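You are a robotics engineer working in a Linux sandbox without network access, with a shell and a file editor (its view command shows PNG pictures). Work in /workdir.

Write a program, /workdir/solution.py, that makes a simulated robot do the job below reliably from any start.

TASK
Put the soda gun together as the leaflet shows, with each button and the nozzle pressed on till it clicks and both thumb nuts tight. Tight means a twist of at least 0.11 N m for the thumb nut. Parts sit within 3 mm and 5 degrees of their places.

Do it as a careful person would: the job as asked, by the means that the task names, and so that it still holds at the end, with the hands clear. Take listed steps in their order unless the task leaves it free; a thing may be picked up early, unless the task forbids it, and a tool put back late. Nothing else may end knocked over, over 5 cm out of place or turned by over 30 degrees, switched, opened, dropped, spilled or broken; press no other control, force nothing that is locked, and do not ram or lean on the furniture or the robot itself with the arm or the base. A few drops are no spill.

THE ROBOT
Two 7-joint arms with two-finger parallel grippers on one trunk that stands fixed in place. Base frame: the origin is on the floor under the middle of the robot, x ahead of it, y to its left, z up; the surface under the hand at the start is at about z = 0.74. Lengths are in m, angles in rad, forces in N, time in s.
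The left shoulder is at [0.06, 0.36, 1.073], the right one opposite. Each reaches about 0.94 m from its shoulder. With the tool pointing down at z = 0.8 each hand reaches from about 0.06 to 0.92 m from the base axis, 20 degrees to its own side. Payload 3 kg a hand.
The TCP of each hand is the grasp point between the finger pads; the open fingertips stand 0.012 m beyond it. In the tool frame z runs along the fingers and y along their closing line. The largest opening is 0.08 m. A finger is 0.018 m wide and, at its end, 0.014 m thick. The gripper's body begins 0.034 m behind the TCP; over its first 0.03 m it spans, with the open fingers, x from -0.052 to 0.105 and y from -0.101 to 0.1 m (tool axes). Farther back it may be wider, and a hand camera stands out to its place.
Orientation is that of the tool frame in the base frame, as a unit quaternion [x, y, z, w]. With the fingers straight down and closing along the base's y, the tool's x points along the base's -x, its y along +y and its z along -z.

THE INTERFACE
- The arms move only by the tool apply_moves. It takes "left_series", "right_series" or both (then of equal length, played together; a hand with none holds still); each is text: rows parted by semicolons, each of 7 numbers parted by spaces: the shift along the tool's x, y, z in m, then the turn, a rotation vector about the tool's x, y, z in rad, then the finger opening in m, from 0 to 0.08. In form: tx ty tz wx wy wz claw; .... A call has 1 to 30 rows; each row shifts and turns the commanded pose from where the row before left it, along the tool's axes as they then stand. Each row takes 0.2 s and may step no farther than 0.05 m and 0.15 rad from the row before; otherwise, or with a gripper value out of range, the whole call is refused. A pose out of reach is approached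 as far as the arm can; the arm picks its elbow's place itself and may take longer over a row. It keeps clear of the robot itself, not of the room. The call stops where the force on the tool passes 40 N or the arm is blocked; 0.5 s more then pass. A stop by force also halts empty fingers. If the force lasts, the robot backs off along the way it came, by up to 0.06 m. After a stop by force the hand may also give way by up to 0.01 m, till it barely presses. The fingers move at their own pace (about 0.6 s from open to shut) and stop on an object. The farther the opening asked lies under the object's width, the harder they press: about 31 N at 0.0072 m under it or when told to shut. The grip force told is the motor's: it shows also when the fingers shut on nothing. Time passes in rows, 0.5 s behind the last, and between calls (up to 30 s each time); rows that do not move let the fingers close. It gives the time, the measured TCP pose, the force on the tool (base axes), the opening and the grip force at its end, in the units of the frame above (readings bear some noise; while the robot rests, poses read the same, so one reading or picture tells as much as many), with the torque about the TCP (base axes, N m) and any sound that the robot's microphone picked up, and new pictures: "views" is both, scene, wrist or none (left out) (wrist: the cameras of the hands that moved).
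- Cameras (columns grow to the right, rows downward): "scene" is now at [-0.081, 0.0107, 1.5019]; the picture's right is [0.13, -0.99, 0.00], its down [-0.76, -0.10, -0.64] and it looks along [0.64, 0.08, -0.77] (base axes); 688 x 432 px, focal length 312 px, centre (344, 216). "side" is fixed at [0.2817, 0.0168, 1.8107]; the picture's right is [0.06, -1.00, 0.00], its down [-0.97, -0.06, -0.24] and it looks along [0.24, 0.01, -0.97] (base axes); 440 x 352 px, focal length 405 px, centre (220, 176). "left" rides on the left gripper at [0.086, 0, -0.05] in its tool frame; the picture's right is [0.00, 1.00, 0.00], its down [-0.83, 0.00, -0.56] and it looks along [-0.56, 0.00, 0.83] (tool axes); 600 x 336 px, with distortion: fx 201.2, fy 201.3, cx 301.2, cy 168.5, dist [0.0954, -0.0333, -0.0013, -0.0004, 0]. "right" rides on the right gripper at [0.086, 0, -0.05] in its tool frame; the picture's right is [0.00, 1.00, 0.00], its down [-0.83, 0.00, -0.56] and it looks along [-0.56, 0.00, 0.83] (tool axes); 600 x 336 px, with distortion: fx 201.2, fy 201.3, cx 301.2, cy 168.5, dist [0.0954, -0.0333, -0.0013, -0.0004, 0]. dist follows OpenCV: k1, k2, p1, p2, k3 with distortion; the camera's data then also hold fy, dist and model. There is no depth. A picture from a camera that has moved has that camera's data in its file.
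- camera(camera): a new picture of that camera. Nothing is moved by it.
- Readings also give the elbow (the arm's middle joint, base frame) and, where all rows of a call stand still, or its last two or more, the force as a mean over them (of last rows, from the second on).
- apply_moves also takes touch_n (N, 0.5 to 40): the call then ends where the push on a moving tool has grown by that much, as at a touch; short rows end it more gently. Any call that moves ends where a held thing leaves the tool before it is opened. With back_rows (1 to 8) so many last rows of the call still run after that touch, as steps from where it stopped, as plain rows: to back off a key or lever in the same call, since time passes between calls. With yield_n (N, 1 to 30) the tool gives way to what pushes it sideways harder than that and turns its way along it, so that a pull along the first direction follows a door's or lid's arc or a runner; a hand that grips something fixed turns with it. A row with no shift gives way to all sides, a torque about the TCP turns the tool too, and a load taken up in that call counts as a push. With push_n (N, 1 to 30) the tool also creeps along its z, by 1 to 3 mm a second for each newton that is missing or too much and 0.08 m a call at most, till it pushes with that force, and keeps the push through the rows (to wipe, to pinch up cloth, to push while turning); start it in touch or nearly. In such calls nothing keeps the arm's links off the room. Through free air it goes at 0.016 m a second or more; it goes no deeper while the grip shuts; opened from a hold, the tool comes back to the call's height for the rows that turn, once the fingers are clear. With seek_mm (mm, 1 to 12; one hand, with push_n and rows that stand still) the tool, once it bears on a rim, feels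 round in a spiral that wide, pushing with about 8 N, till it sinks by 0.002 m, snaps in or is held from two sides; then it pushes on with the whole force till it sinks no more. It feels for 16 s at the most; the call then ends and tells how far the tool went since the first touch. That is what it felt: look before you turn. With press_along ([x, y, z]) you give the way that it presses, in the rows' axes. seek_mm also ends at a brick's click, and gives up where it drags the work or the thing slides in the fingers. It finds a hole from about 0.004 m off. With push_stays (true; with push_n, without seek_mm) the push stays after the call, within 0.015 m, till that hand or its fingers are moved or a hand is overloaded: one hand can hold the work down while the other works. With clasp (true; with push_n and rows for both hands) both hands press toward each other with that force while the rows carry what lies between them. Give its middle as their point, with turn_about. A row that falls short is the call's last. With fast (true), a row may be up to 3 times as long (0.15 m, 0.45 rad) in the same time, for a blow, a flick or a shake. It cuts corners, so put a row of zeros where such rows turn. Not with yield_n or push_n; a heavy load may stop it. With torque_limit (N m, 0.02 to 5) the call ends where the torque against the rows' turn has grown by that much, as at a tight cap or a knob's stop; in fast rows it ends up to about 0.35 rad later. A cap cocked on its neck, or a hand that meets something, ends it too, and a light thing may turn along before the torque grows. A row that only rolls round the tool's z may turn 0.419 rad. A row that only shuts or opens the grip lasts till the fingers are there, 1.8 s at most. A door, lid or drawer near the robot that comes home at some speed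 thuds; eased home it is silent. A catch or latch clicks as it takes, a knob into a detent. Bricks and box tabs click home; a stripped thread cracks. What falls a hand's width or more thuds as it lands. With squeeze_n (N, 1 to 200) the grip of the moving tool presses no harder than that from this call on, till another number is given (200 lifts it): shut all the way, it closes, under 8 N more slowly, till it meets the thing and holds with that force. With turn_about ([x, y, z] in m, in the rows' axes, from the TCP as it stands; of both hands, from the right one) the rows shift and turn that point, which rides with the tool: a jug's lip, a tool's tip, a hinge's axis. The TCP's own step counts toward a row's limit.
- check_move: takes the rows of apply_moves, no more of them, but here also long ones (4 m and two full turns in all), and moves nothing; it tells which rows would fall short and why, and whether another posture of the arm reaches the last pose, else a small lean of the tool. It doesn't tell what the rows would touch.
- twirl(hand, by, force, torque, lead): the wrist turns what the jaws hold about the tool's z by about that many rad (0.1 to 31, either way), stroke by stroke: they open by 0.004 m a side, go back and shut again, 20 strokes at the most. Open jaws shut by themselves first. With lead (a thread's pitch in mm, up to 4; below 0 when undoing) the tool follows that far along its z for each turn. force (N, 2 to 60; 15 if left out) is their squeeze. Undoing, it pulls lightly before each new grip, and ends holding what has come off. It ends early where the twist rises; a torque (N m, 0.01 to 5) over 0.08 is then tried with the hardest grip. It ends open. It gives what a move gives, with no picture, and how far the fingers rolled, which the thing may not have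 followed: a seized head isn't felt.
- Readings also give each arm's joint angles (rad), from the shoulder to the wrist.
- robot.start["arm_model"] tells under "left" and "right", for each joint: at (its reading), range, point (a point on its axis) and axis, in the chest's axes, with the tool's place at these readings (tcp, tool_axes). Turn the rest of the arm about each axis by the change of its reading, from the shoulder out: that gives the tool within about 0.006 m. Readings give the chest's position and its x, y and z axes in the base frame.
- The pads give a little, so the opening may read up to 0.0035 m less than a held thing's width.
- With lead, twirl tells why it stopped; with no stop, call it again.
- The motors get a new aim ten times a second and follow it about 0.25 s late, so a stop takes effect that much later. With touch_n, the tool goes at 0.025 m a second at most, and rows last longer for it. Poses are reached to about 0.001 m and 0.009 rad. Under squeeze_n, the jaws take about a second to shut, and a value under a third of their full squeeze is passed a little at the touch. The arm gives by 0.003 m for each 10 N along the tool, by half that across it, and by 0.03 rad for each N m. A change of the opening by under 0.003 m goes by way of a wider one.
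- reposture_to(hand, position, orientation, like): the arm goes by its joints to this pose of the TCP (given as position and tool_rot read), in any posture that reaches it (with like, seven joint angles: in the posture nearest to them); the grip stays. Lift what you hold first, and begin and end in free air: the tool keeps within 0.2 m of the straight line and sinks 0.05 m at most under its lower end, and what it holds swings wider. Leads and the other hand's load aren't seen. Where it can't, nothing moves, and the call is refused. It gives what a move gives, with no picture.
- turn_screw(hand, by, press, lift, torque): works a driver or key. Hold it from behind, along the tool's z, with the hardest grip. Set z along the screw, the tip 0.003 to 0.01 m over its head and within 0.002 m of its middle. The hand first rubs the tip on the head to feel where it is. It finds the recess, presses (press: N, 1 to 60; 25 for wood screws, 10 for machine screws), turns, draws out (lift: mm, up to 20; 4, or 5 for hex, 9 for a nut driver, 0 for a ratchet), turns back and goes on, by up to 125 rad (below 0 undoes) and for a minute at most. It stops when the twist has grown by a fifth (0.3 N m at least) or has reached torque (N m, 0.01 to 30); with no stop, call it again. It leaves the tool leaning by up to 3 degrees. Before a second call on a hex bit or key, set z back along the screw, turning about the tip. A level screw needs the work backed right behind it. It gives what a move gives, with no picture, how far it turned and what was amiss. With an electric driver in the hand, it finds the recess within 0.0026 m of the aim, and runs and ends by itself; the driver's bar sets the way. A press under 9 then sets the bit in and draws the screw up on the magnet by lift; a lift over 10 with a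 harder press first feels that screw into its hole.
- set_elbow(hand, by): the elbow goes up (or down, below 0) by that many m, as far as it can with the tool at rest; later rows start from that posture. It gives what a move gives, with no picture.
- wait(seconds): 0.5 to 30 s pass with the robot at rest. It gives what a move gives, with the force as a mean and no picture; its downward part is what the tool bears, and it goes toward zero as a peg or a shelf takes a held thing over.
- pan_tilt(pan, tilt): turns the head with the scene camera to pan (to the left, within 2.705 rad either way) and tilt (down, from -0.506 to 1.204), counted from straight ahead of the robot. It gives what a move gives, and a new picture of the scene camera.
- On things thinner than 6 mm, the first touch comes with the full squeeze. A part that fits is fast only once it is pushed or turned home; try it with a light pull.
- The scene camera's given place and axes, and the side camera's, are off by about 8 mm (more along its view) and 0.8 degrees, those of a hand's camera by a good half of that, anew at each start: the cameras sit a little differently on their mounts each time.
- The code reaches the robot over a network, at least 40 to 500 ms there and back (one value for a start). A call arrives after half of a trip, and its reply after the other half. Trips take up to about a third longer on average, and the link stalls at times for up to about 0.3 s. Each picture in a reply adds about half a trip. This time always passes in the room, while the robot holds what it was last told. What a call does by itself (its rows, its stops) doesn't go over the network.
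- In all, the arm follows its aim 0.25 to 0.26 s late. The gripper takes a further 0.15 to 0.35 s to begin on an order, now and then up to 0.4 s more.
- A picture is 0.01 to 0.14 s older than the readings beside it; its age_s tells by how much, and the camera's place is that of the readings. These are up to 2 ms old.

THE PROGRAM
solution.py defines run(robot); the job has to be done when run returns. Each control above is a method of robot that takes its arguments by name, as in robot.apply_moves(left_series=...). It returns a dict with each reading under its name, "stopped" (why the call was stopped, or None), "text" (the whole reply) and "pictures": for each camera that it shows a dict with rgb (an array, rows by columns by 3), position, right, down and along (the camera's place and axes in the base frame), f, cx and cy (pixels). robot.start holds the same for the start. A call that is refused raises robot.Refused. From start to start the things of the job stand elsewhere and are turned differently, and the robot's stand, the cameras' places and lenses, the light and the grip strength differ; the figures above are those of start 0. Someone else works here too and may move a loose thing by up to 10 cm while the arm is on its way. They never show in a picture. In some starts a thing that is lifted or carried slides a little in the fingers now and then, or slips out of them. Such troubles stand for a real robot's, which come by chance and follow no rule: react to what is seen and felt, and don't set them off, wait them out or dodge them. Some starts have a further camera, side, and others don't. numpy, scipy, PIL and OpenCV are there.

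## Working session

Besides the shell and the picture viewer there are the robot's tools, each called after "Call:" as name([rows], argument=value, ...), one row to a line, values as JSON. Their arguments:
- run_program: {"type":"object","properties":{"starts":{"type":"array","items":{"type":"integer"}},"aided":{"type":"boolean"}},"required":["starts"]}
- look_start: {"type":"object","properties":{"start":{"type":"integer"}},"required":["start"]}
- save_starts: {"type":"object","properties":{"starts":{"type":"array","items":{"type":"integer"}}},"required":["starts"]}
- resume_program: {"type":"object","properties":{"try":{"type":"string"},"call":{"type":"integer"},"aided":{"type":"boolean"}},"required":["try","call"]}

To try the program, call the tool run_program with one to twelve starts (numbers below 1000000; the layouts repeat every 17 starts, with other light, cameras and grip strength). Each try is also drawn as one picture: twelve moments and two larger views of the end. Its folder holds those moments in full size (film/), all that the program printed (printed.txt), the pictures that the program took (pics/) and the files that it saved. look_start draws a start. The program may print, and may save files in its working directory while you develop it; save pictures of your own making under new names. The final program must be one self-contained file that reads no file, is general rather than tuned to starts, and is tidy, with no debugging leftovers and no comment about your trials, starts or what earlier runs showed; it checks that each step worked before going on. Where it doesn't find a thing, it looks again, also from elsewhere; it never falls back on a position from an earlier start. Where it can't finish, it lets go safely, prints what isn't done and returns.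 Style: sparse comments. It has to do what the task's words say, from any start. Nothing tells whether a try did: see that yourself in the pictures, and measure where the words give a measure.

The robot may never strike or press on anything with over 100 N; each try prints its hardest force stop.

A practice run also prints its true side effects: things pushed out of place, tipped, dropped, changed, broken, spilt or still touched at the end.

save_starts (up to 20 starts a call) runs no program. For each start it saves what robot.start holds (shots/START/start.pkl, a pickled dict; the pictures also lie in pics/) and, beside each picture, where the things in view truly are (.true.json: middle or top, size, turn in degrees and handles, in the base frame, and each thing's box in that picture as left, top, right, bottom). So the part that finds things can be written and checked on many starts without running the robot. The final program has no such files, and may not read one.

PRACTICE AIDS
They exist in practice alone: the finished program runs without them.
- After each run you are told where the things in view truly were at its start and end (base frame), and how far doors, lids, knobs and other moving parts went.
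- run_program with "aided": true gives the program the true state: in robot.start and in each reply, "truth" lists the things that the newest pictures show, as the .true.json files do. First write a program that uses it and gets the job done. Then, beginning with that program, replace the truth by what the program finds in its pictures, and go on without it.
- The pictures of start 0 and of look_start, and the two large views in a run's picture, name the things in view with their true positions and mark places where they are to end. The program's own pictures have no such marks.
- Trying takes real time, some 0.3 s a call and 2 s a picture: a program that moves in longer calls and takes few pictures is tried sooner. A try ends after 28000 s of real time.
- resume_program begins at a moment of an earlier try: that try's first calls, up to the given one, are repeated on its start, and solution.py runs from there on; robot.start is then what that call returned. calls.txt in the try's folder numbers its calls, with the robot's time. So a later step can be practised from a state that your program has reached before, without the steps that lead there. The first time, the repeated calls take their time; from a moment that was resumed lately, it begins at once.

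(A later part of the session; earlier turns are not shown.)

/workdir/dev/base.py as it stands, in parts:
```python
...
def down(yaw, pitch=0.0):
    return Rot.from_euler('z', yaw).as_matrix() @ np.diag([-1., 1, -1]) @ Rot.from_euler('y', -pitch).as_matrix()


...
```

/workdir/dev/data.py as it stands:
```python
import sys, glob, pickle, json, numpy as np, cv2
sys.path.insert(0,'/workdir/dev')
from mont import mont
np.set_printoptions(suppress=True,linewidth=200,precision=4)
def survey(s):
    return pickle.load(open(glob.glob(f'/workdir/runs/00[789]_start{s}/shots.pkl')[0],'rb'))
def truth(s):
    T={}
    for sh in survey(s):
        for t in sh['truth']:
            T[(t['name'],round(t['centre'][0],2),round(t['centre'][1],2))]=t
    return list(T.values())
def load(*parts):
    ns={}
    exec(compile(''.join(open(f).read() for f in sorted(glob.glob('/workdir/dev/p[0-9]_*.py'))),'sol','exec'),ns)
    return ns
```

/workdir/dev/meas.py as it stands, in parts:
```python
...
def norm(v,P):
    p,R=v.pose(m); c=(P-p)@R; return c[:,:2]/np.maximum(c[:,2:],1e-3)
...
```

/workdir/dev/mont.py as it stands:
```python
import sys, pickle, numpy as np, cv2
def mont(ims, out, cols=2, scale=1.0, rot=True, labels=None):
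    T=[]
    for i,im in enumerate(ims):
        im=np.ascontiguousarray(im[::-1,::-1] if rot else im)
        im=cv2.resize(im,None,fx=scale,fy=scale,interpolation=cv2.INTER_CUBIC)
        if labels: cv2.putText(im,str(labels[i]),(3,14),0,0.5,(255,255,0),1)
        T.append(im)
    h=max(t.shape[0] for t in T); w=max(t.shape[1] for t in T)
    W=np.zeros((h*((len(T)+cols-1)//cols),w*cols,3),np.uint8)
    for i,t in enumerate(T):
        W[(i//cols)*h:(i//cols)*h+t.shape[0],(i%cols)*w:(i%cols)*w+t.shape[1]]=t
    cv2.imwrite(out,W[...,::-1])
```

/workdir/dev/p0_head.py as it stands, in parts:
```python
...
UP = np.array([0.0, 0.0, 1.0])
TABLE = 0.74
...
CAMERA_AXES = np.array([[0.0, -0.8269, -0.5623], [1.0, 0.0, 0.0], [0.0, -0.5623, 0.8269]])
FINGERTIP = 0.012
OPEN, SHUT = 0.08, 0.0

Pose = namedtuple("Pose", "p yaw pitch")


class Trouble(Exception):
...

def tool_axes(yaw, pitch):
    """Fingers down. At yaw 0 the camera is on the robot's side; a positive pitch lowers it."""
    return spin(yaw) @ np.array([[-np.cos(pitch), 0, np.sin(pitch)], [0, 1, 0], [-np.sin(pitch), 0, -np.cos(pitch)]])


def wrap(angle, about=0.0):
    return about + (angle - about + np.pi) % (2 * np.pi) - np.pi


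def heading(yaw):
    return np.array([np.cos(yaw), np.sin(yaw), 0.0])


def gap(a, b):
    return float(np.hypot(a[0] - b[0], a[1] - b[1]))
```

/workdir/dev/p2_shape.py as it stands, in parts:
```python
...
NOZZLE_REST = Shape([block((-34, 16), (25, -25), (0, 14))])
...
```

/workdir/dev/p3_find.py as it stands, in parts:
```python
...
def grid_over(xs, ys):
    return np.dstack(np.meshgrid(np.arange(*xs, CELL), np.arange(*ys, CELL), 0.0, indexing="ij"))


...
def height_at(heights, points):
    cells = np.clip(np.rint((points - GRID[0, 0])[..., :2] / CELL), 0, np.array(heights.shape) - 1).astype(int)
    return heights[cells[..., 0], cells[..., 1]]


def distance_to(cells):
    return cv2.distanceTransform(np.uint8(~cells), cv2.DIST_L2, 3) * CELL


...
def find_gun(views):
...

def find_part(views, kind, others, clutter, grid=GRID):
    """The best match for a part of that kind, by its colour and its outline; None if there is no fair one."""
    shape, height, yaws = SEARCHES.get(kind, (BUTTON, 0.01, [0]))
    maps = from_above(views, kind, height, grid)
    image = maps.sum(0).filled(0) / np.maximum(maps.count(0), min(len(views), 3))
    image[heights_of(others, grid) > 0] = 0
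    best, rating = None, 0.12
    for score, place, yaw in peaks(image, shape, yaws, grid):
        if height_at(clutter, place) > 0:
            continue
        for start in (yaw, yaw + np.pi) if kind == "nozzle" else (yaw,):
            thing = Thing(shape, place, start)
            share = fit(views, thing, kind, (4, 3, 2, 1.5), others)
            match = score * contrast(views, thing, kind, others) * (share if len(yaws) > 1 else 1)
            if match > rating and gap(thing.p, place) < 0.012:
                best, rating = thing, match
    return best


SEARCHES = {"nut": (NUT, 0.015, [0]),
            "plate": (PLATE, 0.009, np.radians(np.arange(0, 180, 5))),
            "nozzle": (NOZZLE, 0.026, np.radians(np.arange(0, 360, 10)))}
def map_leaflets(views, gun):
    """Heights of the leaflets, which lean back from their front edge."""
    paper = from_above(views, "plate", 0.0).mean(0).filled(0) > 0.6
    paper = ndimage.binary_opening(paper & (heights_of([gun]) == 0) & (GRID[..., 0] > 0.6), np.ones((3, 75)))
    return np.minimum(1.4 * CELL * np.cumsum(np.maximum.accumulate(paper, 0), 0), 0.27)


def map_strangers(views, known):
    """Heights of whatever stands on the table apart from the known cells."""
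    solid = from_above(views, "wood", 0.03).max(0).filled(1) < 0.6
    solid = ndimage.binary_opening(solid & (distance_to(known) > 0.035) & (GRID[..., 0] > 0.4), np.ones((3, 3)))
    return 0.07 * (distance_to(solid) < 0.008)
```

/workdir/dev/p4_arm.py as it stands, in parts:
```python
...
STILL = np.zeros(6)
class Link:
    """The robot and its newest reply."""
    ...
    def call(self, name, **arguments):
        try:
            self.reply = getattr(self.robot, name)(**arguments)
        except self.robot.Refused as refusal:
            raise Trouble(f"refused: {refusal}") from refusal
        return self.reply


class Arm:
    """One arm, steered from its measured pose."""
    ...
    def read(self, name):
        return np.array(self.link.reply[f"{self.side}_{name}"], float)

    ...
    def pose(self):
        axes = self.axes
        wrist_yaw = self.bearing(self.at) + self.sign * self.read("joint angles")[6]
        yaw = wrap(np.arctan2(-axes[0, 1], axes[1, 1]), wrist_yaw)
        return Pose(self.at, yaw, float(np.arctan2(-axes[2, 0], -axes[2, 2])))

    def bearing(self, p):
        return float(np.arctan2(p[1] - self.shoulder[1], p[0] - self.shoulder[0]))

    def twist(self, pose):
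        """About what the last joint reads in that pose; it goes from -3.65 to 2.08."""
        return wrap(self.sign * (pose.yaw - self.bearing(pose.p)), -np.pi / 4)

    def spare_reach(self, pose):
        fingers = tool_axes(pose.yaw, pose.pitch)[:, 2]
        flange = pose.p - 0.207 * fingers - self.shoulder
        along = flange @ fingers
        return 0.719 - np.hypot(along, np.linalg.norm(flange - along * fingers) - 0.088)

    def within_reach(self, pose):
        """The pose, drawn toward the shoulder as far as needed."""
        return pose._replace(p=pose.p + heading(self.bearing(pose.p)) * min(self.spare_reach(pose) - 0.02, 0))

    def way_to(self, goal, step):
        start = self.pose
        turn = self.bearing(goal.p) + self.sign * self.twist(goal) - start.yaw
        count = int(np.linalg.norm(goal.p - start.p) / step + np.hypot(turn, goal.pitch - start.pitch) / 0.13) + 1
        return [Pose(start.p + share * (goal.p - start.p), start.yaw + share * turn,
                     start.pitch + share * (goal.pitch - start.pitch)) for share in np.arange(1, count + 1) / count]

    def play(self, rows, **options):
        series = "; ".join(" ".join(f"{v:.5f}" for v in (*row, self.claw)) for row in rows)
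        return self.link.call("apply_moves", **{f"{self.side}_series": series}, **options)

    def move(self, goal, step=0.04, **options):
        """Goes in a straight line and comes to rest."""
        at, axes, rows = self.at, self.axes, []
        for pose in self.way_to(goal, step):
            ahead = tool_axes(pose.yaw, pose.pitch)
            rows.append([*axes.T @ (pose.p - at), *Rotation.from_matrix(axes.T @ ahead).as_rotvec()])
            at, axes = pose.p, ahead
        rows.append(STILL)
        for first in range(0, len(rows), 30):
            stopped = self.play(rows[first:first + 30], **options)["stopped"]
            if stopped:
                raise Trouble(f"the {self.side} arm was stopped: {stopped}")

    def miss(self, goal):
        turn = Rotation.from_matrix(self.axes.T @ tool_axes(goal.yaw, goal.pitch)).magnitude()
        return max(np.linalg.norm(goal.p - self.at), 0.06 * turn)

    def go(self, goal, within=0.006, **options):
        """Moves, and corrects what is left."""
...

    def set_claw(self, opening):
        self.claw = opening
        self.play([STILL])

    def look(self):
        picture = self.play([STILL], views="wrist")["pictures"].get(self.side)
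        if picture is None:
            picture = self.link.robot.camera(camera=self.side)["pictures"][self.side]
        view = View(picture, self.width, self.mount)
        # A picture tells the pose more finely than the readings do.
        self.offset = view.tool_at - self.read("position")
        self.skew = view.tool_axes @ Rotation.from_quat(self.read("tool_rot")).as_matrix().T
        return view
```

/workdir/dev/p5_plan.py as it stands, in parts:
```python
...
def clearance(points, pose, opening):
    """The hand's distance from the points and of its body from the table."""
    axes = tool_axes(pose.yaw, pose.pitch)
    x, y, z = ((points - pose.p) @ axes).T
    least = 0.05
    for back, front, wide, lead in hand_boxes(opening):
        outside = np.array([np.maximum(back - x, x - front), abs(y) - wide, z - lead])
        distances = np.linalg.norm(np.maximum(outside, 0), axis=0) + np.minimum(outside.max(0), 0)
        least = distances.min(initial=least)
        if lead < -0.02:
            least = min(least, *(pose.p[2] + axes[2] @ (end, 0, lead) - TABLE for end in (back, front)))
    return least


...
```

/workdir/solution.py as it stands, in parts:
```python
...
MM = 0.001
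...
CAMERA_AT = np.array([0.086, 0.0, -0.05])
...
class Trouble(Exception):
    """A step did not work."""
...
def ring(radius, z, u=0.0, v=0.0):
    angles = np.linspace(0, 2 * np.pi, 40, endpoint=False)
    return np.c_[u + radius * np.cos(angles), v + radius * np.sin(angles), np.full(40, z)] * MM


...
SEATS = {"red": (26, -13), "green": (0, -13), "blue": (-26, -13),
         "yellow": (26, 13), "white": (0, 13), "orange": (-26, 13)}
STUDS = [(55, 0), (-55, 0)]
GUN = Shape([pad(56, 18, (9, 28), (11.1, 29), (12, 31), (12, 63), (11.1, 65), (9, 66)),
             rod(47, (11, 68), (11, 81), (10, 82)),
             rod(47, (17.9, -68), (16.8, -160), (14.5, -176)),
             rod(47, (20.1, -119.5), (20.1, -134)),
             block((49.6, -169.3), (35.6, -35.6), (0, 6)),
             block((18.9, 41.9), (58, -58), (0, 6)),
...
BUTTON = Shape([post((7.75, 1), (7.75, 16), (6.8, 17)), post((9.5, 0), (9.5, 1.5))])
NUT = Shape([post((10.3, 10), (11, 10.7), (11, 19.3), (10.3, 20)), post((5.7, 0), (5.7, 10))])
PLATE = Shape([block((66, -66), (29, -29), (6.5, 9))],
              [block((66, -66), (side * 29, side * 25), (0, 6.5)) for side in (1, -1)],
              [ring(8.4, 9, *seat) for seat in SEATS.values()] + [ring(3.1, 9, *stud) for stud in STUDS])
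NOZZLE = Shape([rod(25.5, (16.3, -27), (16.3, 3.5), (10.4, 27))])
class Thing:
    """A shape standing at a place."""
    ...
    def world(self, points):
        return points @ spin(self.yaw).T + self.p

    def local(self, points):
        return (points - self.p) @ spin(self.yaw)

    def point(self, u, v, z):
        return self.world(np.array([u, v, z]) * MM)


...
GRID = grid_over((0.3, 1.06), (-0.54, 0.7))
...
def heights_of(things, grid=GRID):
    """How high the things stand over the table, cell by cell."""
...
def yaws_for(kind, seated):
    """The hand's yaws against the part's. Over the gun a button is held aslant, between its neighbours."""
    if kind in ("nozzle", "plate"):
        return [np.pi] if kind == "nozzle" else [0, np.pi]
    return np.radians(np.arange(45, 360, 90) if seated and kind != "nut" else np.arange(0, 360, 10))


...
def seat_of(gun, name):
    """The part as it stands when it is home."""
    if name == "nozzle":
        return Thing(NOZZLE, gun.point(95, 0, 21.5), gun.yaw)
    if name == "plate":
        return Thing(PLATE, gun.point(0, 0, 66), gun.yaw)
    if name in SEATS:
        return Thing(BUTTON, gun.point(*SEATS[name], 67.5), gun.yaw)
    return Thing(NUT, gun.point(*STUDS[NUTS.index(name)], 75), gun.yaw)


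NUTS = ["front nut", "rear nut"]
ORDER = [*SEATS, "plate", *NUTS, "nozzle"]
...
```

```bash
cd /workdir; python3 - <<'EOF'
import re
s=open('dev/p0_head.py').read()
s=s.replace('''Pose = namedtuple("Pose", "p yaw pitch")

''','')
a=s.index('def tool_axes'); b=s.index('def wrap')
s=s[:a]+'''class Pose(namedtuple("Pose", "p yaw pitch roll", defaults=(0.0, 0.0))):
    """A hand with its fingers down. At yaw 0 the camera is on the robot's side; a positive pitch lowers it."""

    @property
    def axes(self):
        return Rotation.from_euler("ZYX", [self.yaw, np.pi - self.pitch, self.roll]).as_matrix()

    def shifted(self, by):
        return self._replace(p=self.p + by)


'''+s[b:]
open('dev/p0_head.py','w').write(s)
s=open('dev/p4_arm.py').read()
s=s.replace("yaw = wrap(np.arctan2(-axes[0, 1], axes[1, 1]), wrist_yaw)\n        return Pose(self.at, yaw, float(np.arctan2(-axes[2, 0], -axes[2, 2])))",
"yaw = wrap(np.arctan2(-axes[1, 0], -axes[0, 0]), wrist_yaw)\n        return Pose(self.at, yaw, -np.arcsin(axes[2, 0]), np.arctan2(-axes[2, 1], -axes[2, 2]))")
s=s.replace("tool_axes(pose.yaw, pose.pitch)","pose.axes").replace("tool_axes(goal.yaw, goal.pitch)","goal.axes")
a=s.index('    def way_to'); b=s.index('    def play')
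s=s[:a]+'''    def way(self, start, goal, step):
        """Poses along a straight line, turning the way that the last joint allows."""
        angles = np.array(start[1:])
        turn = np.array([self.bearing(goal.p) + self.sign * self.twist(goal), goal.pitch, goal.roll]) - angles
        count = int(np.linalg.norm(goal.p - start.p) / step + abs(turn).sum() / 0.14) + 1
        return [Pose(start.p + share * (goal.p - start.p), *angles + share * turn)
                for share in np.arange(1, count + 1) / count]

'''+s[b:]
s=s.replace("self.way_to(goal, step)","self.way(self.pose, goal, step)")
s=s.replace("return pose._replace(p=pose.p + heading(self.bearing(pose.p)) * min(self.spare_reach(pose) - 0.02, 0))","return pose.shifted(heading(self.bearing(pose.p)) * min(self.spare_reach(pose) - 0.02, 0))")
open('dev/p4_arm.py','w').write(s)
s=open('dev/p5_plan.py').read()
s=s.replace("tool_axes(pose.yaw, pose.pitch)","pose.axes")
open('dev/p5_plan.py','w').write(s)
EOF
cat > dev/e8.py <<'EOF'

def run(robot):
    link = Link(robot)
    L, R = Arm(link, 'left'), Arm(link, 'right')
    R.go(R.rest)
    def tr(name, near):
        L.look()
        c = [t for t in link.reply['truth'] if t['name'] == name]
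        return min(c, key=lambda t: gap(t['centre'], near)) if c else None
    for name, near, h, op in (('blue button', (0.43, 0.12), 0.018, 0.034), ('thumb nut', (0.52, 0.08), 0.021, 0.038)):
        L.claw = op
        L.go(Pose(np.array([*near, 0.9]), 0))
        for pitch, roll in [(0.2, 0), (0.4, 0), (-0.3, 0), (-0.6, 0), (0, 0.12), (0, 0.25)]:
            t = tr(name, near)
            if t is None or t['tilt'] > 10:
                print('lost', t); break
            near = t['centre'][:2]
            p = np.array([*near, TABLE + h + 0.004 * abs(pitch) + 0.012 * roll])
            g = Pose(p, 0.0, pitch, roll)
            g = g.shifted(g.axes[:, 2] * [1, 1, 0] * -0.008 * (roll > 0))
            try:
                L.go(g.shifted(UP * 0.05)); L.go(g, 0.001, touch_n=8)
                L.set_claw(SHUT); L.play([STILL] * 2); w = L.width; f = L.read('force')
                L.move(g.shifted(UP * 0.03))
                a = tr(name, near); d = (np.array(a['centre']) - L.at) * 1000
                L.go(g.shifted(UP * 0.001), 0.001, touch_n=6)
            except Trouble as e:
                print(e)
            L.set_claw(op); L.move(g.shifted(UP * 0.06))
            b = tr(name, near)
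            print(name[:5], pitch, roll, 'w', round(w * 1000, 1), 'f', f.round(0), 'held tilt', a['tilt'], d.round(1), 'after', b['tilt'], round(gap(b['centre'], near) * 1000, 1))
        L.go(Pose(np.array([*near, 0.9]), 0))
EOF
python3 - <<'EOF'
import sys; sys.path.insert(0,'/workdir/dev')
from data import *
S=load(); P=S['Pose'](np.zeros(3),.3,.2,.1); print(P.axes, S['spin'](.3)@np.array([[-np.cos(.2), 0, np.sin(.2)], [0, 1, 0], [-np.sin(.2), 0, -np.cos(.2)]]))
a=P.axes; print(np.arctan2(-a[1,0],-a[0,0]),-np.arcsin(a[2,0]),np.arctan2(-a[2,1],-a[2,2]))
print([(t['name'],t['centre']) for t in truth(17) if 'nut' in t['name'] or 'blue b' in t['name']])
EOF
cat dev/p[0-5]_*.py dev/e8.py > solution.py
```

```text
[[-0.9363 -0.2751  0.2184]
 [-0.2896  0.9564 -0.037 ]
 [-0.1987 -0.0978 -0.9752]] [[-0.9363 -0.2955  0.1898]
 [-0.2896  0.9553  0.0587]
 [-0.1987  0.     -0.9801]]
0.3 0.20000000000000032 0.1
[('blue button', [0.399, 0.192, 0.748]), ('thumb nut', [0.504, 0.139, 0.75]), ('thumb nut', [0.598, -0.077, 0.75])]
```

```bash
cd /workdir; sed -i 's/(0.43, 0.12)/(0.399, 0.192)/; s/(0.52, 0.08)/(0.504, 0.139)/' dev/e8.py; cat dev/p[0-5]_*.py dev/e8.py > solution.py
```

```text
(no output)
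```

Call:
run_program(starts=[17], aided=true)

```text
start 17: the program ran to its end; ended at 203 s after 158 calls; force stops 0; side effects: none; picture: runs/011_start17/film.png
truly, at the start (base frame, m): button plate middle [0.462, -0.129, 0.744], turned 44.0 degrees; red button middle [0.605, 0.223, 0.748], turned -165.0 degrees; green button middle [0.584, 0.318, 0.748], turned -169.0 degrees; blue button middle [0.399, 0.192, 0.748], turned -44.0 degrees; yellow button middle [0.61, 0.161, 0.748], turned 143.0 degrees; white button middle [0.568, -0.019, 0.748], turned -17.0 degrees; orange button middle [0.761, 0.128, 0.748], turned 58.0 degrees; thumb nut middle [0.504, 0.139, 0.75], turned 176.0 degrees; thumb nut middle [0.598, -0.077, 0.75], turned 75.0 degrees; nozzle middle [0.682, 0.234, 0.765], turned -167.0 degrees; nozzle rest middle [0.686, 0.226, 0.747], turned -69.0 degrees; yellow dasher middle [0.573, 0.493, 0.776], turned 90.0 degrees; dust cap middle [0.658, 0.505, 0.75], turned 90.0 degrees; red dasher middle [0.573, 0.551, 0.776], turned 90.0 degrees; leaflet middle [0.932, -0.13, 0.873], turned -86.0 degrees; dust cap middle [0.718, 0.505, 0.75], turned 90.0 degrees
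truly, at the end (base frame, m): button plate middle [0.462, -0.129, 0.744], turned 44.0 degrees; red button middle [0.605, 0.223, 0.748], turned -165.0 degrees; green button middle [0.584, 0.318, 0.748], turned -169.0 degrees; blue button middle [0.398, 0.187, 0.748], turned -43.0 degrees; yellow button middle [0.61, 0.161, 0.748], turned 143.0 degrees; white button middle [0.568, -0.019, 0.748], turned -17.0 degrees; orange button middle [0.761, 0.128, 0.748], turned 58.0 degrees; thumb nut middle [0.506, 0.139, 0.75], turned 176.0 degrees; thumb nut middle [0.598, -0.077, 0.75], turned 75.0 degrees; nozzle middle [0.682, 0.234, 0.765], turned -167.0 degrees; nozzle rest middle [0.686, 0.226, 0.747], turned -69.0 degrees; yellow dasher middle [0.573, 0.493, 0.776], turned 90.0 degrees; red dasher middle [0.573, 0.551, 0.776], turned 90.0 degrees
the left arm was stopped: stopped in row 2 (left hand): the force on the tool changed by as much as was asked; the commanded pose now lies on the row's line, as far along as the tool got
blue  0.2 0 w 14.3 f [ 1. -0.  0.] held tilt 1 [ -0.1  -0.3 -11.1] after 0 1.0
blue  0.4 0 w 14.4 f [-0.  1. -1.] held tilt 0 [ -0.2  -0.3 -11.6] after 0 1.0
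blue  -0.3 0 w 14.3 f [-1.  0. -0.] held tilt 1 [ -0.2  -0.  -10.1] after 0 1.0
blue  -0.6 0 w 14.8 f [1. 0. 0.] held tilt 1 [  0.6   0.2 -11.7] after 0 0.0
blue  0 0.12 w 14.7 f [ 1. -0.  0.] held tilt 6 [ 0.7 -0.4 -8.3] after 0 1.4
blue  0 0.25 w 14.3 f [-1.  1.  1.] held tilt 13 [  0.2  -2.7 -10.5] after 0 4.1
thumb 0.2 0 w 21.0 f [-1. -0. -0.] held tilt 0 [ -0.5   0.2 -10.3] after 0 0.0
the left arm was stopped: stopped in row 2 (left hand): the force on the tool changed by as much as was asked; the commanded pose now lies on the row's line, as far along as the tool got
thumb 0.4 0 w 21.1 f [ 0.  1. -0.] held tilt 1 [ -0.1   0.3 -12.6] after 0 1.0
thumb -0.3 0 w 20.9 f [ 0.  0. -0.] held tilt 1 [  0.2   0.6 -11.9] after 0 1.0
thumb -0.6 0 w 20.7 f [0. 0. 0.] held tilt 1 [  0.4   0.3 -12.2] after 0 1.4
thumb 0 0.12 w 21.4 f [-1.  1.  0.] held tilt 1 [  0.1  -0.4 -12.1] after 0 1.0
thumb 0 0.25 w 22.0 f [ 0. -1. -0.] held tilt 1 [ -0.4  -2.6 -14.1] after 0 1.0
```

```bash
cd /workdir
cat > dev/p5_plan.py <<'EOF'


# ---------------------------------------------------------------- choosing grips

# How a part is held: the TCP's place ahead of and over the part's foot, and the hand's lean.
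Hold = namedtuple("Hold", "ahead height pitch roll cost")
Plan = namedtuple("Plan", "cost arm hold take put")

NUTS = ["front nut", "rear nut"]
ORDER = [*SEATS, "plate", *NUTS, "nozzle"]
# The width read on a part, and the opening on the way to it.
GRIPS = {"button": (0.0145, 0.032), "nut": (0.021, 0.038), "plate": (0.057, OPEN), "nozzle": (0.0303, 0.056)}
PITCHES = (0, 0.1, -0.1, 0.2, -0.2, 0.3, -0.3, 0.4, -0.4, -0.5, -0.6)


def kind_of(name):
    return "button" if name in SEATS else name.split()[-1]


def seat_of(gun, name):
    """The part as it stands when it is home."""
    if name == "nozzle":
        return Thing(NOZZLE, gun.point(95, 0, 21.5), gun.yaw)
    if name == "plate":
        return Thing(PLATE, gun.point(0, 0, 66), gun.yaw)
    if name in SEATS:
        return Thing(BUTTON, gun.point(*SEATS[name], 67.5), gun.yaw)
    return Thing(NUT, gun.point(*STUDS[NUTS.index(name)], 75), gun.yaw)


def holds_for(kind, seated):
    """The holds that suit a part, the best first. Those for the gun are fewer than those for shifting it."""
    if kind == "nozzle":
        return [Hold(0.003, 0.0325, pitch, 0, 0) for pitch in (0.42, 0.36)]
    if kind == "plate":
        holds = [Hold(ahead, 0.015 + 0.009 * abs(pitch), pitch, 0, abs(pitch) + 3 * abs(ahead))
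                 for pitch in PITCHES[:7] for ahead in (0, 0.02, -0.02, 0.04, -0.04)]
    else:
        height, pitches = (0.0195, [0] if seated else PITCHES) if kind == "nut" else (0.0165, PITCHES)
        holds = [Hold(0, height + higher + 0.004 * abs(pitch) + 0.016 * abs(roll), pitch, roll,
                      abs(pitch) * (1 if seated else 0.4) + abs(roll) + 15 * higher)
                 for pitch in pitches for roll in ([0] if seated else (0, 0.2, -0.2)) for higher in (0, 0.003)]
    return sorted(holds, key=lambda hold: hold.cost)


def yaws_for(kind, seated):
    """The hand's yaws against the part's. Over the gun a button is held aslant, between its neighbours."""
    if kind in ("nozzle", "plate"):
        return [np.pi] if kind == "nozzle" else [0, np.pi]
    return np.radians(np.arange(45, 360, 90) if seated and kind == "button" else np.arange(0, 360, 10))


def hand_on(thing, hold, yaw):
    pose = Pose(thing.p + heading(yaw) * hold.ahead + UP * hold.height, yaw, hold.pitch, hold.roll)
    return pose.shifted(-PAD_MIDDLE * pose.axes[:, 2] * [1, 1, 0])


def points_near(heights, p):
    """Points on the tops and sides of what stands around p."""
    cells = (np.linalg.norm(GRID[..., :2] - p[:2], axis=2) < 0.16) & (heights > 0)
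    feet = cv2.erode(heights, np.ones((3, 3), np.uint8))
    steep = cells & (heights - feet > 0.004)
    cells[1::2] = cells[:, 1::2] = False
    points = [GRID[cells] + UP * heights[cells, None]]
    for depth in np.arange(0, 0.09, 0.005):
        steep &= heights - depth > feet
        points.append(GRID[steep] + UP * (heights[steep, None] - depth))
    return np.vstack(points) + UP * TABLE


def hand_boxes(opening):
    """The hand as boxes that run on backward: x from and to, half the width, and z of the front."""
    return [(-0.009, 0.009, opening / 2 + 0.014, FINGERTIP), (-0.011, 0.011, opening / 2 + 0.026, -0.01),
            (-0.021, 0.021, 0.103, -0.034), (-0.053, 0, 0.017, -0.044), (0.072, 0.108, 0.017, -0.047),
            (0, 0.08, 0.007, -0.06), (-0.046, 0.046, 0.095, -0.1)]


def clearance(points, pose, opening):
    """The hand's distance from the points, and its body's from the table."""
    axes = pose.axes
    x, y, z = axes.T @ (points - pose.p).T
    least = 0.05
    for back, front, wide, lead in hand_boxes(opening):
        outside = np.array([np.maximum(back - x, x - front), abs(y) - wide, z - lead]).clip(0)
        least = np.sqrt((outside ** 2).sum(0).min(initial=least ** 2))
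        if lead < -0.02:
            lowest = min(axes[2] @ (end, side, lead) for end in (back, front) for side in (wide, -wide))
            least = min(least, max(pose.p[2] + lowest - TABLE, 0))
    return least


def best_pose(arm, thing, hold, yaws, points, opening):
    """The easiest pose of that arm on the thing, and its cost; a cost of 1 rules it out."""
    best = (1.0, None)
    for yaw in yaws:
        pose = hand_on(thing, hold, thing.yaw + yaw)
        cost = (np.interp(arm.spare_reach(pose), (0.002, 0.007, 0.02, 0.06), (1, 0.3, 0.05, 0))
                + np.interp(arm.twist(pose), (-3.3, -2.6, -0.3, 1.5, 1.9), (1, 0.05, 0, 0.04, 1)))
        if cost < best[0]:
            cost += np.interp(clearance(points, pose, opening), (0.0005, 0.003, 0.008, 0.025), (1, 0.35, 0.08, 0))
            best = min(best, (cost, pose), key=lambda pair: pair[0])
    return best


def choose_plan(arms, kind, part, heights, target, target_heights, seated, limit=1.0):
    """The best way for one arm to bring the part to the target; None if all cost more than the limit."""
    around, beyond = points_near(heights, part.p), points_near(target_heights, target.p)
    best, opening = None, GRIPS[kind][1]
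    for hold in holds_for(kind, seated):
        for arm in arms:
            if hold.cost < limit:
                put_cost, put = best_pose(arm, target, hold, yaws_for(kind, seated), beyond, opening)
                if hold.cost + put_cost < limit:
                    take_cost, take = best_pose(arm, part, hold, yaws_for(kind, False), around, opening)
                    if hold.cost + put_cost + take_cost < limit:
                        limit = hold.cost + put_cost + take_cost
                        best = Plan(limit, arm, hold, take, put)
    return best
EOF
sed -i 's/^FINGERTIP = 0.012/FINGERTIP, PAD_MIDDLE = 0.012, 0.005/' dev/p0_head.py
cat > dev/t12.py <<'EOF'
from data import *
import time
S=load(); globals().update(S)
SC=pickle.load(open('dev/scenes.pkl','rb'))
arms=[Arm(None,'right'),Arm(None,'left')]
f=lambda p: p and f"{p.cost:.2f}{p.arm.side[0]}({p.hold.pitch},{p.hold.roll})"
for s,(p,yaw,P,cl) in SC.items():
    t0=time.time()
    gun=Thing(GUN,p,yaw); fitted=[]
    L={n:Thing(seat_of(gun,n).shape,*v) for n,v in P.items()}
    line=f'{s} '
    for n in [n for n in ORDER if n in L]:
        part=L.pop(n); seat=seat_of(gun,n)
        H=np.maximum(cl,heights_of([gun,*fitted,*L.values()])); H2=np.maximum(cl,heights_of(L.values()))
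        pl=choose_plan(arms,kind_of(n),part,H,seat,H2,True)
        if pl is None or pl.cost>.4:
            p2=choose_plan(arms,kind_of(n),part,H,Thing(part.shape,[.5,0,.74],np.pi/2),H*0,False)
            line+=f"{n[:3]}:{f(pl)}/{f(p2)} "
        fitted.append(seat)
    print(line,round(time.time()-t0,1))
EOF
python3 dev/t12.py
```

```text
17  0.9
18 gre:0.51r(0.1,0)/0.21l(0.3,0)  1.4
19 gre:0.47l(-0.1,0)/0.36l(-0.1,0) noz:0.61l(0.36,0)/0.60l(0.36,0)  1.9
20 fro:None/0.00r(0,0) rea:None/0.01l(0,0)  0.9
21 fro:None/0.22r(0.3,0)  1.4
22  0.9
23  1.0
24  0.8
25 rea:None/0.48r(-0.6,0)  2.5
26 blu:None/0.62l(0.4,-0.2)  1.9
27  0.8
28 fro:0.41l(0,0)/0.31l(0.4,0) rea:0.82l(0,0)/0.32l(0,0.2)  2.3
29  0.8
30 yel:0.85r(-0.2,0)/0.66r(0.3,0.2) rea:None/0.71r(0.4,0)  3.1
31  0.8
32  0.8
33 ora:0.80l(0.3,0)/0.38l(0.1,-0.2)  2.2
```

```bash
cd /workdir; python3 - <<'EOF'
s=open('dev/p4_arm.py').read()
s=s.replace('''    def set_claw(self, opening):
        self.claw = opening
        self.play([STILL])
''','''    def set_claw(self, opening):
        self.claw = opening
        self.play([STILL])

    def feel_to(self, goal, force):
        """Goes on till the goal or a touch; tells whether it touched."""
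        rows = self.rows_to(goal, 0.01)
        return bool(self.play(rows, touch_n=force)["stopped"])

    def press(self, way, force, seek):
        """Feels for the fit, pushes home and eases off again; tells whether something clicked."""
        reply = self.play([STILL] * 3, push_n=force, seek_mm=seek, press_along=(self.axes.T @ way).round(4).tolist())
        clicked = "snap" in str(reply.get("heard"))
        self.ease(way)
        return clicked

    def ease(self, way):
        give = 0.00015 * (1 + (way @ self.axes[:, 2]) ** 2)
        for _ in range(5):
            push = -self.read("force") @ way
            if push > 2.5:
                self.play([[*self.axes.T @ way * (1 - push) * give, 0, 0, 0], STILL, STILL])
''')
a=s.index('    def move('); b=s.index('    def miss(')
s=s[:a]+'''    def rows_to(self, goal, step):
        at, axes, rows = self.at, self.axes, []
        for pose in self.way(self.pose, goal, step):
            rows.append([*axes.T @ (pose.p - at), *Rotation.from_matrix(axes.T @ pose.axes).as_rotvec()])
            at, axes = pose.p, pose.axes
        return rows + [STILL]

    def move(self, goal, **options):
        """Goes in a straight line and comes to rest."""
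        rows = self.rows_to(goal, 0.04)
        for first in range(0, len(rows), 30):
            stopped = self.play(rows[first:first + 30], **options)["stopped"]
            if stopped:
                raise Trouble(f"the {self.side} arm was stopped: {stopped}")

'''+s[b:]
open('dev/p4_arm.py','w').write(s)
EOF
cat > dev/p6_bench.py <<'EOF'


# ---------------------------------------------------------------- the table

TRAVEL_HEIGHT = 0.14
SURVEY = [(0.52, 0.25, -0.5), (0.52, 0.02, -0.5), (0.68, 0.04, -0.3), (0.68, 0.25, -0.4)]


class Bench:
    """What is known to stand on the table, and getting about over it."""

    def __init__(self, robot):
        link = Link(robot)
        self.arms = [Arm(link, "right"), Arm(link, "left")]
        self.gun, self.loose, self.fitted = None, {}, {}
        self.clutter = np.zeros(GRID.shape[:2], np.float32)

    def things(self, but=None):
        return [self.gun, *self.fitted.values(), *(part for name, part in self.loose.items() if name != but)]

    def heights(self, but=None):
        rests = [Thing(NOZZLE_REST, part.p, part.yaw) for name, part in self.loose.items() if name == "nozzle"]
        return np.maximum(self.clutter, heights_of(self.things(but) + rests))

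    def travel(self, arm, goal):
        """Takes the other arm out of the way, and this one up, across and down to the goal."""
        for other in self.arms:
            if other is not arm and other.miss(other.rest) > 0.03:
                self.cross(other, other.rest)
        self.cross(arm, goal)

    def cross(self, arm, goal):
        start, end = (pose.shifted(UP * max(TABLE + TRAVEL_HEIGHT - pose.p[2], 0)) for pose in (arm.pose, goal))
        route = [start, end, goal]
        blocked = distance_to(self.clutter > TRAVEL_HEIGHT) < 0.125
        if any(height_at(blocked, pose.p) for pose in arm.way(start, end, 0.02)):
            edge = GRID[blocked][:, 0].min()
            route[1:1] = [pose.shifted([min(edge - pose.p[0], 0), 0, 0]) for pose in (start, end)]
        for pose in route:
            arm.go(pose)

    def look_from(self, arm, poses):
        views = []
        for pose in poses:
            self.travel(arm, arm.within_reach(pose))
            views.append(arm.look())
        return views

    def survey(self, shift=(0, 0)):
        return [view for arm in self.arms for view in self.look_from(arm, [
            Pose(np.array([x + shift[0], (y + shift[1]) * arm.sign, 1.03]), 0, pitch) for x, y, pitch in SURVEY])]

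    def circle_gun(self):
        over = self.gun.point(-20, 0, 150)
        return [view for arm in self.arms for view in self.look_from(arm, [
            Pose(over, arm.bearing(over) + arm.sign * turn, pitch)
            for turn, pitch in ((1.4, 0), (0, 0.25), (-1.2, -0.25), (-2.4, 0))])]

    def learn(self):
        """Finds the gun, uses it to measure how the hand cameras sit, and finds the parts."""
        mounts = [arm.mount for arm in self.arms]
        views = self.survey()
        self.gun = find_gun(views)
        if self.gun is None:
            views = self.survey((-0.06, 0.1))
            self.gun = find_gun(views)
        if self.gun is None:
            raise Trouble("the gun is not in sight")
        fit(views, self.gun, "grey", (5, 4, 3, 2, 2, 1.5), mounts=mounts)
        self.clutter = map_leaflets(views, self.gun)
        views += self.circle_gun()
        if fit(views, self.gun, "grey", (6, 4, 3, 2, 2, 1.5, 1.5), mounts=mounts) < 0.6:
            raise Trouble("the gun can't be measured")
        self.take_stock(views)

    def take_stock(self, views):
        leaflets = map_leaflets(views, self.gun)
        self.loose = {}
        for name in ("nozzle", "plate", *SEATS, *NUTS):
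            part = None if name in self.fitted else find_part(views, name, self.things(), leaflets)
            if part is not None:
                self.loose[name] = part
        nuts = [name for name in NUTS if name in self.loose]
        self.loose.update(zip(nuts, sorted(map(self.loose.get, nuts), key=lambda nut: -self.gun.local(nut.p)[0])))
        known = np.maximum(leaflets, heights_of(self.things())) > 0
        self.clutter = np.maximum(leaflets, map_strangers(views, known))

    def search(self, name):
        """Looks the table over again, then from other places."""
        views = self.survey()
        self.take_stock(views)
        if name not in self.loose:
            self.take_stock(views + self.circle_gun() + self.survey((-0.06, 0.1)))
        if name not in self.loose:
            raise Trouble("it is not in sight")

    def viewpoint(self, name, plan):
        """A pose over the part from which nothing hides it."""
        arm, part, heights = plan.arm, self.loose[name], self.heights(name)
        poses = [plan.take.shifted(UP * 0.08)] + [
            arm.within_reach(Pose(part.p + UP * TRAVEL_HEIGHT, arm.bearing(part.p) + arm.sign * turn))
            for turn in (0, -1.5, 1.4, -2.8)]

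        def hidden(pose):
            rays = np.linspace(part.p + ring(10, 5)[::5], pose.p + pose.axes @ CAMERA_AT, 60)
            return (height_at(heights, rays) > rays[..., 2] - TABLE).any(0).sum()
        return min(poses, key=hidden)

    def sight(self, name, plan):
        """Looks at the part from close by, and notes where it is now."""
        views = self.look_from(plan.arm, [self.viewpoint(name, plan)])
        x, y, _ = self.loose[name].p
        for span in (0.02 if kind_of(name) in ("button", "nut") else 0.1, 0.2):
            window = grid_over((x - span, x + span), (y - span, y + span))
            part = find_part(views, name, self.things(name), self.clutter, window)
            if part is not None:
                self.loose[name] = part
                return True
        del self.loose[name]
        return False

    def free_spot(self, name):
        """The part as it would stand at a roomy place that both arms reach."""
        room = distance_to(self.heights(name) > 0)
        spots = grid_over((0.44, 0.6), (-0.25, 0.25)).reshape(-1, 3) + UP * TABLE
        worth = height_at(room, spots).clip(0, 0.09 if name == "plate" else 0.06) - 0.05 * abs(spots[:, 1])
        return Thing(seat_of(self.gun, name).shape, spots[(worth + 0.02 * spots[:, 0]).argmax()], self.gun.yaw)
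EOF
cat > dev/p7_job.py <<'EOF'


# ---------------------------------------------------------------- the job

class Job(Bench):
    def __init__(self, robot):
        super().__init__(robot)
        self.held = None

    def plan_for(self, name):
        """A plan that brings the part to its seat, or else to a handier place; and which of the two it is."""
        kind, part, heights = kind_of(name), self.loose[name], self.heights(name)
        around_seat = np.where(heights_of([self.gun, *self.fitted.values()]) > 0, 0, heights)
        direct = choose_plan(self.arms, kind, part, heights, seat_of(self.gun, name), around_seat, True)
        limit = direct.cost - 0.3 if direct else 1.0
        relay = choose_plan(self.arms, kind, part, heights, self.free_spot(name), heights, False, limit)
        if not direct and not relay:
            raise Trouble("no hand can get at it")
        return relay or direct, not relay

    def fetch(self, name):
        """Takes the part in such a way that it can go straight to its seat."""
        for _ in range(6):
            if name not in self.loose:
                self.search(name)
            before = self.loose[name]
            plan, direct = self.plan_for(name)
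            plan.arm.claw = GRIPS[kind_of(name)][1]
            self.travel(plan.arm, plan.take.shifted(UP * 0.08))
            if not self.sight(name, plan):
                continue
            part = self.loose[name]
            turn = {"plate": wrap(2 * (part.yaw - before.yaw)) / 2, "nozzle": wrap(part.yaw - before.yaw)}.get(name, 0)
            if gap(part.p, before.p) > 0.004 or abs(turn) > 0.08:
                continue
            self.grasp(name, plan._replace(take=hand_on(part, plan.hold, plan.take.yaw + turn)))
            if direct:
                return plan
            self.set_down()
        raise Trouble("it can't be fetched")

    def grasp(self, name, plan):
        arm = plan.arm
        above = plan.take.shifted(UP * 0.08)
        if arm.miss(above) > 0.01:
            self.travel(arm, above)
        arm.go(above, 0.0015)
        arm.go(plan.take.shifted(UP * 0.025), 0.001, touch_n=8)
        arm.go(plan.take, 0.001, touch_n=8)
        arm.claw = SHUT
        arm.play([STILL] * 3)
        self.held = name, plan
        self.check_grip()
        del self.loose[name]

    def check_grip(self):
        name, plan = self.held
        if abs(plan.arm.width - GRIPS[kind_of(name)][0]) > 0.003:
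            raise Trouble(f"the fingers are {plan.arm.width / MM:.1f} mm apart")

    def bring_over(self, pose):
        self.travel(self.held[1].arm, pose)
        self.check_grip()

    def let_go(self, opening):
        arm = self.held[1].arm
        arm.claw = opening
        arm.play([STILL] * 3)
        self.held = None
        arm.move(arm.pose.shifted(UP * 0.04))

    def set_down(self):
        name, plan = self.held
        kind, spot = kind_of(name), self.free_spot(name)
        around = points_near(self.heights(name), spot.p)
        _, pose = best_pose(plan.arm, spot, plan.hold, yaws_for(kind, False), around, GRIPS[kind][1])
        if pose is None:
            raise Trouble("there is no room to put it down")
        self.bring_over(pose.shifted(UP * 0.025))
        plan.arm.feel_to(pose.shifted(-UP * (0.012 if name == "nozzle" else 0.003)), 5)
        plan.arm.ease(-UP)
        self.let_go(GRIPS[kind][1])
        self.loose[name] = spot

    def mount_button(self, name, plan):
        arm = plan.arm
        self.bring_over(plan.put.shifted(UP * 0.03))
        arm.go(plan.put.shifted(UP * 0.02), 0.001, touch_n=6)
        arm.go(plan.put.shifted(UP * 0.0115), 0.0007, touch_n=6)
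        if not arm.press(-UP, 20, 4):
            raise Trouble("it did not click")
        self.let_go(0.022)

    def mount_plate(self, name, plan):
        arm, seat = plan.arm, seat_of(self.gun, name)
        self.bring_over(plan.put.shifted(UP * 0.05))
        view = arm.look()
        plate = Thing(PLATE, seat.p + arm.at - plan.put.p, seat.yaw + wrap(arm.pose.yaw - plan.put.yaw))
        if fit([view], plate, "plate", (6, 4, 3, 2, 1.5), lifted=True) < 0.5:
            raise Trouble("it has slipped in the fingers")
        put = Pose(seat.world(plate.local(arm.at)), arm.pose.yaw + seat.yaw - plate.yaw, plan.hold.pitch)
        arm.go(put.shifted(UP * 0.022), 0.0006, touch_n=6)
        arm.feel_to(put.shifted(-UP * 0.002), 5)
        if arm.at[2] > put.p[2] + 0.0015:
            arm.press(-UP, 10, 3)
        arm.ease(-UP)
        if arm.at[2] > put.p[2] + 0.002:
            raise Trouble("it does not go down over the buttons")
        self.let_go(0.072)

    def mount_nut(self, name, plan):
        arm = plan.arm
        self.bring_over(plan.put.shifted(UP * 0.03))
        arm.go(plan.put.shifted(UP * 0.011), 0.0006, touch_n=6)
        arm.press(-UP, 8, 3)
        if arm.at[2] > plan.put.p[2] + 0.0065:
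            raise Trouble("it does not go onto the stud")
        self.held = None
        rolled = 0.0
        for _ in range(8):
            reply = arm.link.call("twirl", hand=arm.side, by=15, force=15, torque=0.14, lead=0.8)
            rolled += float(reply["fingers rolled"])
            if "torque asked for" in str(reply["stopped"]) and float(reply["fingers rolled"]) < 1:
                break
        arm.claw = 0.038
        arm.move(arm.pose.shifted(UP * 0.04))
        if rolled < 20:
            raise Trouble("it does not turn down")

    def mount_nozzle(self, name, plan):
        arm, out = plan.arm, heading(self.gun.yaw)
        self.bring_over(plan.put.shifted(out * 0.024 + UP * 0.06))
        arm.go(plan.put.shifted(out * 0.024), 0.001, touch_n=8)
        arm.go(plan.put.shifted(out * 0.018), 0.0007, touch_n=8)
        if not arm.press(-out, 28, 4):
            raise Trouble("it did not click")
        self.let_go(GRIPS[name][1])

    def recover(self):
        """Puts down what is held, and lifts the hands."""
        if self.held and self.held[1].arm.width > 0.005:
            self.set_down()
        self.held = None
        for arm in self.arms:
            arm.go(arm.pose.shifted(UP * max(TABLE + TRAVEL_HEIGHT - arm.at[2], 0)))

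    def assemble(self):
        self.learn()
        for name in ORDER:
            for attempt in range(4):
                try:
                    getattr(self, "mount_" + kind_of(name))(name, self.fetch(name))
                    self.fitted[name] = seat_of(self.gun, name)
                    break
                except Trouble as trouble:
                    print(f"{name}: {trouble}")
                    self.recover()
            else:
                return


def run(robot):
    job = Job(robot)
    try:
        job.assemble()
    except Trouble as trouble:
        print(f"Stopped: {trouble}")
    for arm in job.arms:
        job.cross(arm, arm.rest)
    left = [name for name in ORDER if name not in job.fitted]
    print("Not done: " + ", ".join(left) if left else "The soda gun is assembled.")
EOF
python3 - <<'EOF'
s=open('/workdir/dev/p3_find.py').read()
s=s.replace("def find_part(views, kind, others, clutter, grid=GRID):","def find_part(views, name, others, clutter, grid=GRID):")
s=s.replace("    shape, height, yaws = SEARCHES.get","    kind = name.split()[-1]\n    shape, height, yaws = SEARCHES.get")
open('/workdir/dev/p3_find.py','w').write(s)
EOF
cat > dev/dbg.py <<'EOF'


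# ======== development only
import pickle, time, traceback
_LOG = open('log.txt', 'w'); _VIEWS = []; _T = {}
def _log(*a): print(*a, file=_LOG, flush=True)
def _r(v, k=1000): return (np.asarray(v, float) * k).round(1).tolist()
_call = Link.call
def _logged(self, name, **a):
    r = _call(self, name, **a)
    self.n = getattr(self, 'n', 0) + 1
    side = a.get('hand') or ('left' if 'left_series' in a else 'right')
    ex = {k: v for k, v in a.items() if 'series' not in k and k != 'hand'}
    ser = a.get(side + '_series', '')
    more = {k: r[k] for k in r if k in ('heard', 'fingers rolled', 'strokes') or 'first touch' in k}
    _log(f"#{self.n} t{r['time']:.0f} {side[0]} {name[:5]} {ser.count(';') + 1} {ex or ''} p{_r(np.array(r[side + '_position']) - UP * TABLE)} F{_r(r[side + '_force'], 1)} w{r[side + '_gripper_width'] * 1000:.1f} {more or ''} {(r['stopped'] or '')[-90:]}")
    if 'truth' in r and r.get('pictures'):
        for t in r['truth']:
            if any(k in t['name'] for k in ('button', 'nut', 'nozzle')):
                key = (t['name'], *np.round(t['centre'], 3), t['tilt'])
                if not any(k[0] == key[0] and np.abs(np.subtract(k[1:4], key[1:4])).max() < .0015 and abs(k[4] - key[4]) < 2 for k in _T):
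                    _T[key] = 1; _log('   truth', t['name'], t['centre'], 'tilt', t['tilt'], 'yaw', t['yaw'])
    return r
Link.call = _logged
_look = Arm.look
def _looked(self):
    v = _look(self)
    _VIEWS.append(dict(n=self.link.n, side=self.side, pic=self.link.reply['pictures'][self.side], width=self.width, truth=self.link.reply.get('truth')))
    return v
Arm.look = _looked
def _wrap(cls, name, show=lambda self, a, r: ''):
    f = getattr(cls, name)
    def g(self, *a):
        _log('>>', name, *[x for x in a if isinstance(x, str)])
        try:
            r = f(self, *a)
        except Trouble as e:
            _log('!!', name, e); raise
        s = show(self, a, r)
        if s: _log('<<', name, s)
        return r
    setattr(cls, name, g)
_pl = lambda p: f"cost {p.cost:.2f} {p.arm.side} {tuple(round(float(x), 4) for x in p.hold)} take {_r(p.take.p - UP * TABLE)} {p.take.yaw:.2f} put {_r(p.put.p - UP * TABLE)} {p.put.yaw:.2f}"
_wrap(Job, 'learn', lambda s, a, r: f"gun {_r(s.gun.p)} {np.degrees(s.gun.yaw):.2f} mounts {[_r(x.mount) for x in s.arms]}")
_wrap(Job, 'take_stock', lambda s, a, r: str({n: _r(p.p[:2]) for n, p in s.loose.items()}))
_wrap(Job, 'plan_for', lambda s, a, r: _pl(r[0]) + f" direct {r[1]}")
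_wrap(Job, 'sight', lambda s, a, r: f"{r} {_r(s.loose[a[0]].p) if r else ''}")
for _n in dir(Job):
    if _n.startswith('mount_') or _n in ('grasp', 'set_down', 'recover', 'search', 'inspect'): _wrap(Job, _n)
_fit = fit
def fit(views, thing, *a, **k):
    p0, y0 = thing.p.copy(), thing.yaw
    r = _fit(views, thing, *a, **k)
    if k: _log('   fit', a[0], f'{r:.2f}', _r(thing.p - p0), f'{np.degrees(thing.yaw - y0):.2f}')
    return r
_init = Job.__init__
def _inited(self, robot):
    _init(self, robot); _T2.append(self)
_T2 = []
Job.__init__ = _inited
_run = run
def run(robot):
    try:
        _run(robot)
    finally:
        j = _T2[0]
        pickle.dump(dict(views=_VIEWS, gun=j.gun and (j.gun.p, j.gun.yaw), mounts={a.side: a.mount for a in j.arms}, clutter=j.clutter.astype(np.float16)), open('views.pkl', 'wb'))
        if j.gun: print('gun', _r(j.gun.p[:2]), round(np.degrees(j.gun.yaw), 2), 'cpu', round(time.process_time()))
EOF
cat > dev/build.sh <<'EOF'
#!/bin/sh
cd /workdir; cat dev/p[0-9]_*.py > solution.py
[ -n "$1" ] && cat dev/dbg.py >> solution.py
[ -n "$2" ] && cat dev/$2 >> solution.py
python3 -m py_compile solution.py && wc -l solution.py
EOF
chmod +x dev/build.sh; dev/build.sh dbg; grep -h "rolled" runs/00[456]*/printed.txt | head -3 | cut -c1-400
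```

```text
1053 solution.py
twirl r t202.1 [684.   74.5 838.2]  F [0.7, 0.4, 0.1] M [0.03, 0.01, 0.01] w 0.0333 0.0 st rose to the torque asked for ['fingers rolled: 1.902', 'strokes: 3']
twirl r t272.2 [682.5  74.5 838. ]  F [-0.5, 1.1, 0.0] M [0.0, 0.02, 0.0] w 0.034 0.1  ['fingers rolled: 12.008', 'strokes: 8']
twirl r t341.1 [682.8  74.4 837.7]  F [0.2, 0.3, 0.1] M [-0.02, 0.02, -0.01] w 0.0339 0.0  ['fingers rolled: 12.008', 'strokes: 8']
```

Call:
run_program(starts=[17], aided=true)

```text
start 17: the program ran to its end; ended at 1836 s after 827 calls; force stops 0; side effects: none; picture: runs/012_start17/film.png
truly, at the start (base frame, m): button plate middle [0.462, -0.129, 0.744], turned 44.0 degrees; red button middle [0.605, 0.223, 0.748], turned -165.0 degrees; green button middle [0.584, 0.318, 0.748], turned -169.0 degrees; blue button middle [0.399, 0.192, 0.748], turned -44.0 degrees; yellow button middle [0.61, 0.161, 0.748], turned 143.0 degrees; white button middle [0.568, -0.019, 0.748], turned -17.0 degrees; orange button middle [0.761, 0.128, 0.748], turned 58.0 degrees; thumb nut middle [0.504, 0.139, 0.75], turned 176.0 degrees; thumb nut middle [0.598, -0.077, 0.75], turned 75.0 degrees; nozzle middle [0.682, 0.234, 0.765], turned -167.0 degrees; nozzle rest middle [0.686, 0.226, 0.747], turned -69.0 degrees; yellow dasher middle [0.573, 0.493, 0.776], turned 90.0 degrees; dust cap middle [0.658, 0.505, 0.75], turned 90.0 degrees; red dasher middle [0.573, 0.551, 0.776], turned 90.0 degrees; leaflet middle [0.932, -0.13, 0.873], turned -86.0 degrees; dust cap middle [0.718, 0.505, 0.75], turned 90.0 degrees
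truly, at the end (base frame, m): button plate middle [0.683, 0.02, 0.81], turned 90.0 degrees; red button middle [0.696, 0.046, 0.816], turned 179.0 degrees; green button middle [0.696, 0.02, 0.816], turned 169.0 degrees; blue button middle [0.696, -0.006, 0.816], turned -78.0 degrees; yellow button middle [0.67, 0.046, 0.816], turned 103.0 degrees; white button middle [0.67, 0.02, 0.816], turned -47.0 degrees; orange button middle [0.67, -0.006, 0.816], turned 19.0 degrees; thumb nut middle [0.683, 0.075, 0.825], turned 154.0 degrees; thumb nut middle [0.683, -0.035, 0.825], turned 8.0 degrees; nozzle middle [0.682, 0.234, 0.765], turned -167.0 degrees; drying block middle [0.573, 0.58, 0.75], turned -90.0 degrees
nozzle: it can't be fetched
nozzle: it can't be fetched
nozzle: it can't be fetched
nozzle: it can't be fetched
Not done: nozzle
gun [682.1, 20.0] 90.05 cpu 78
```

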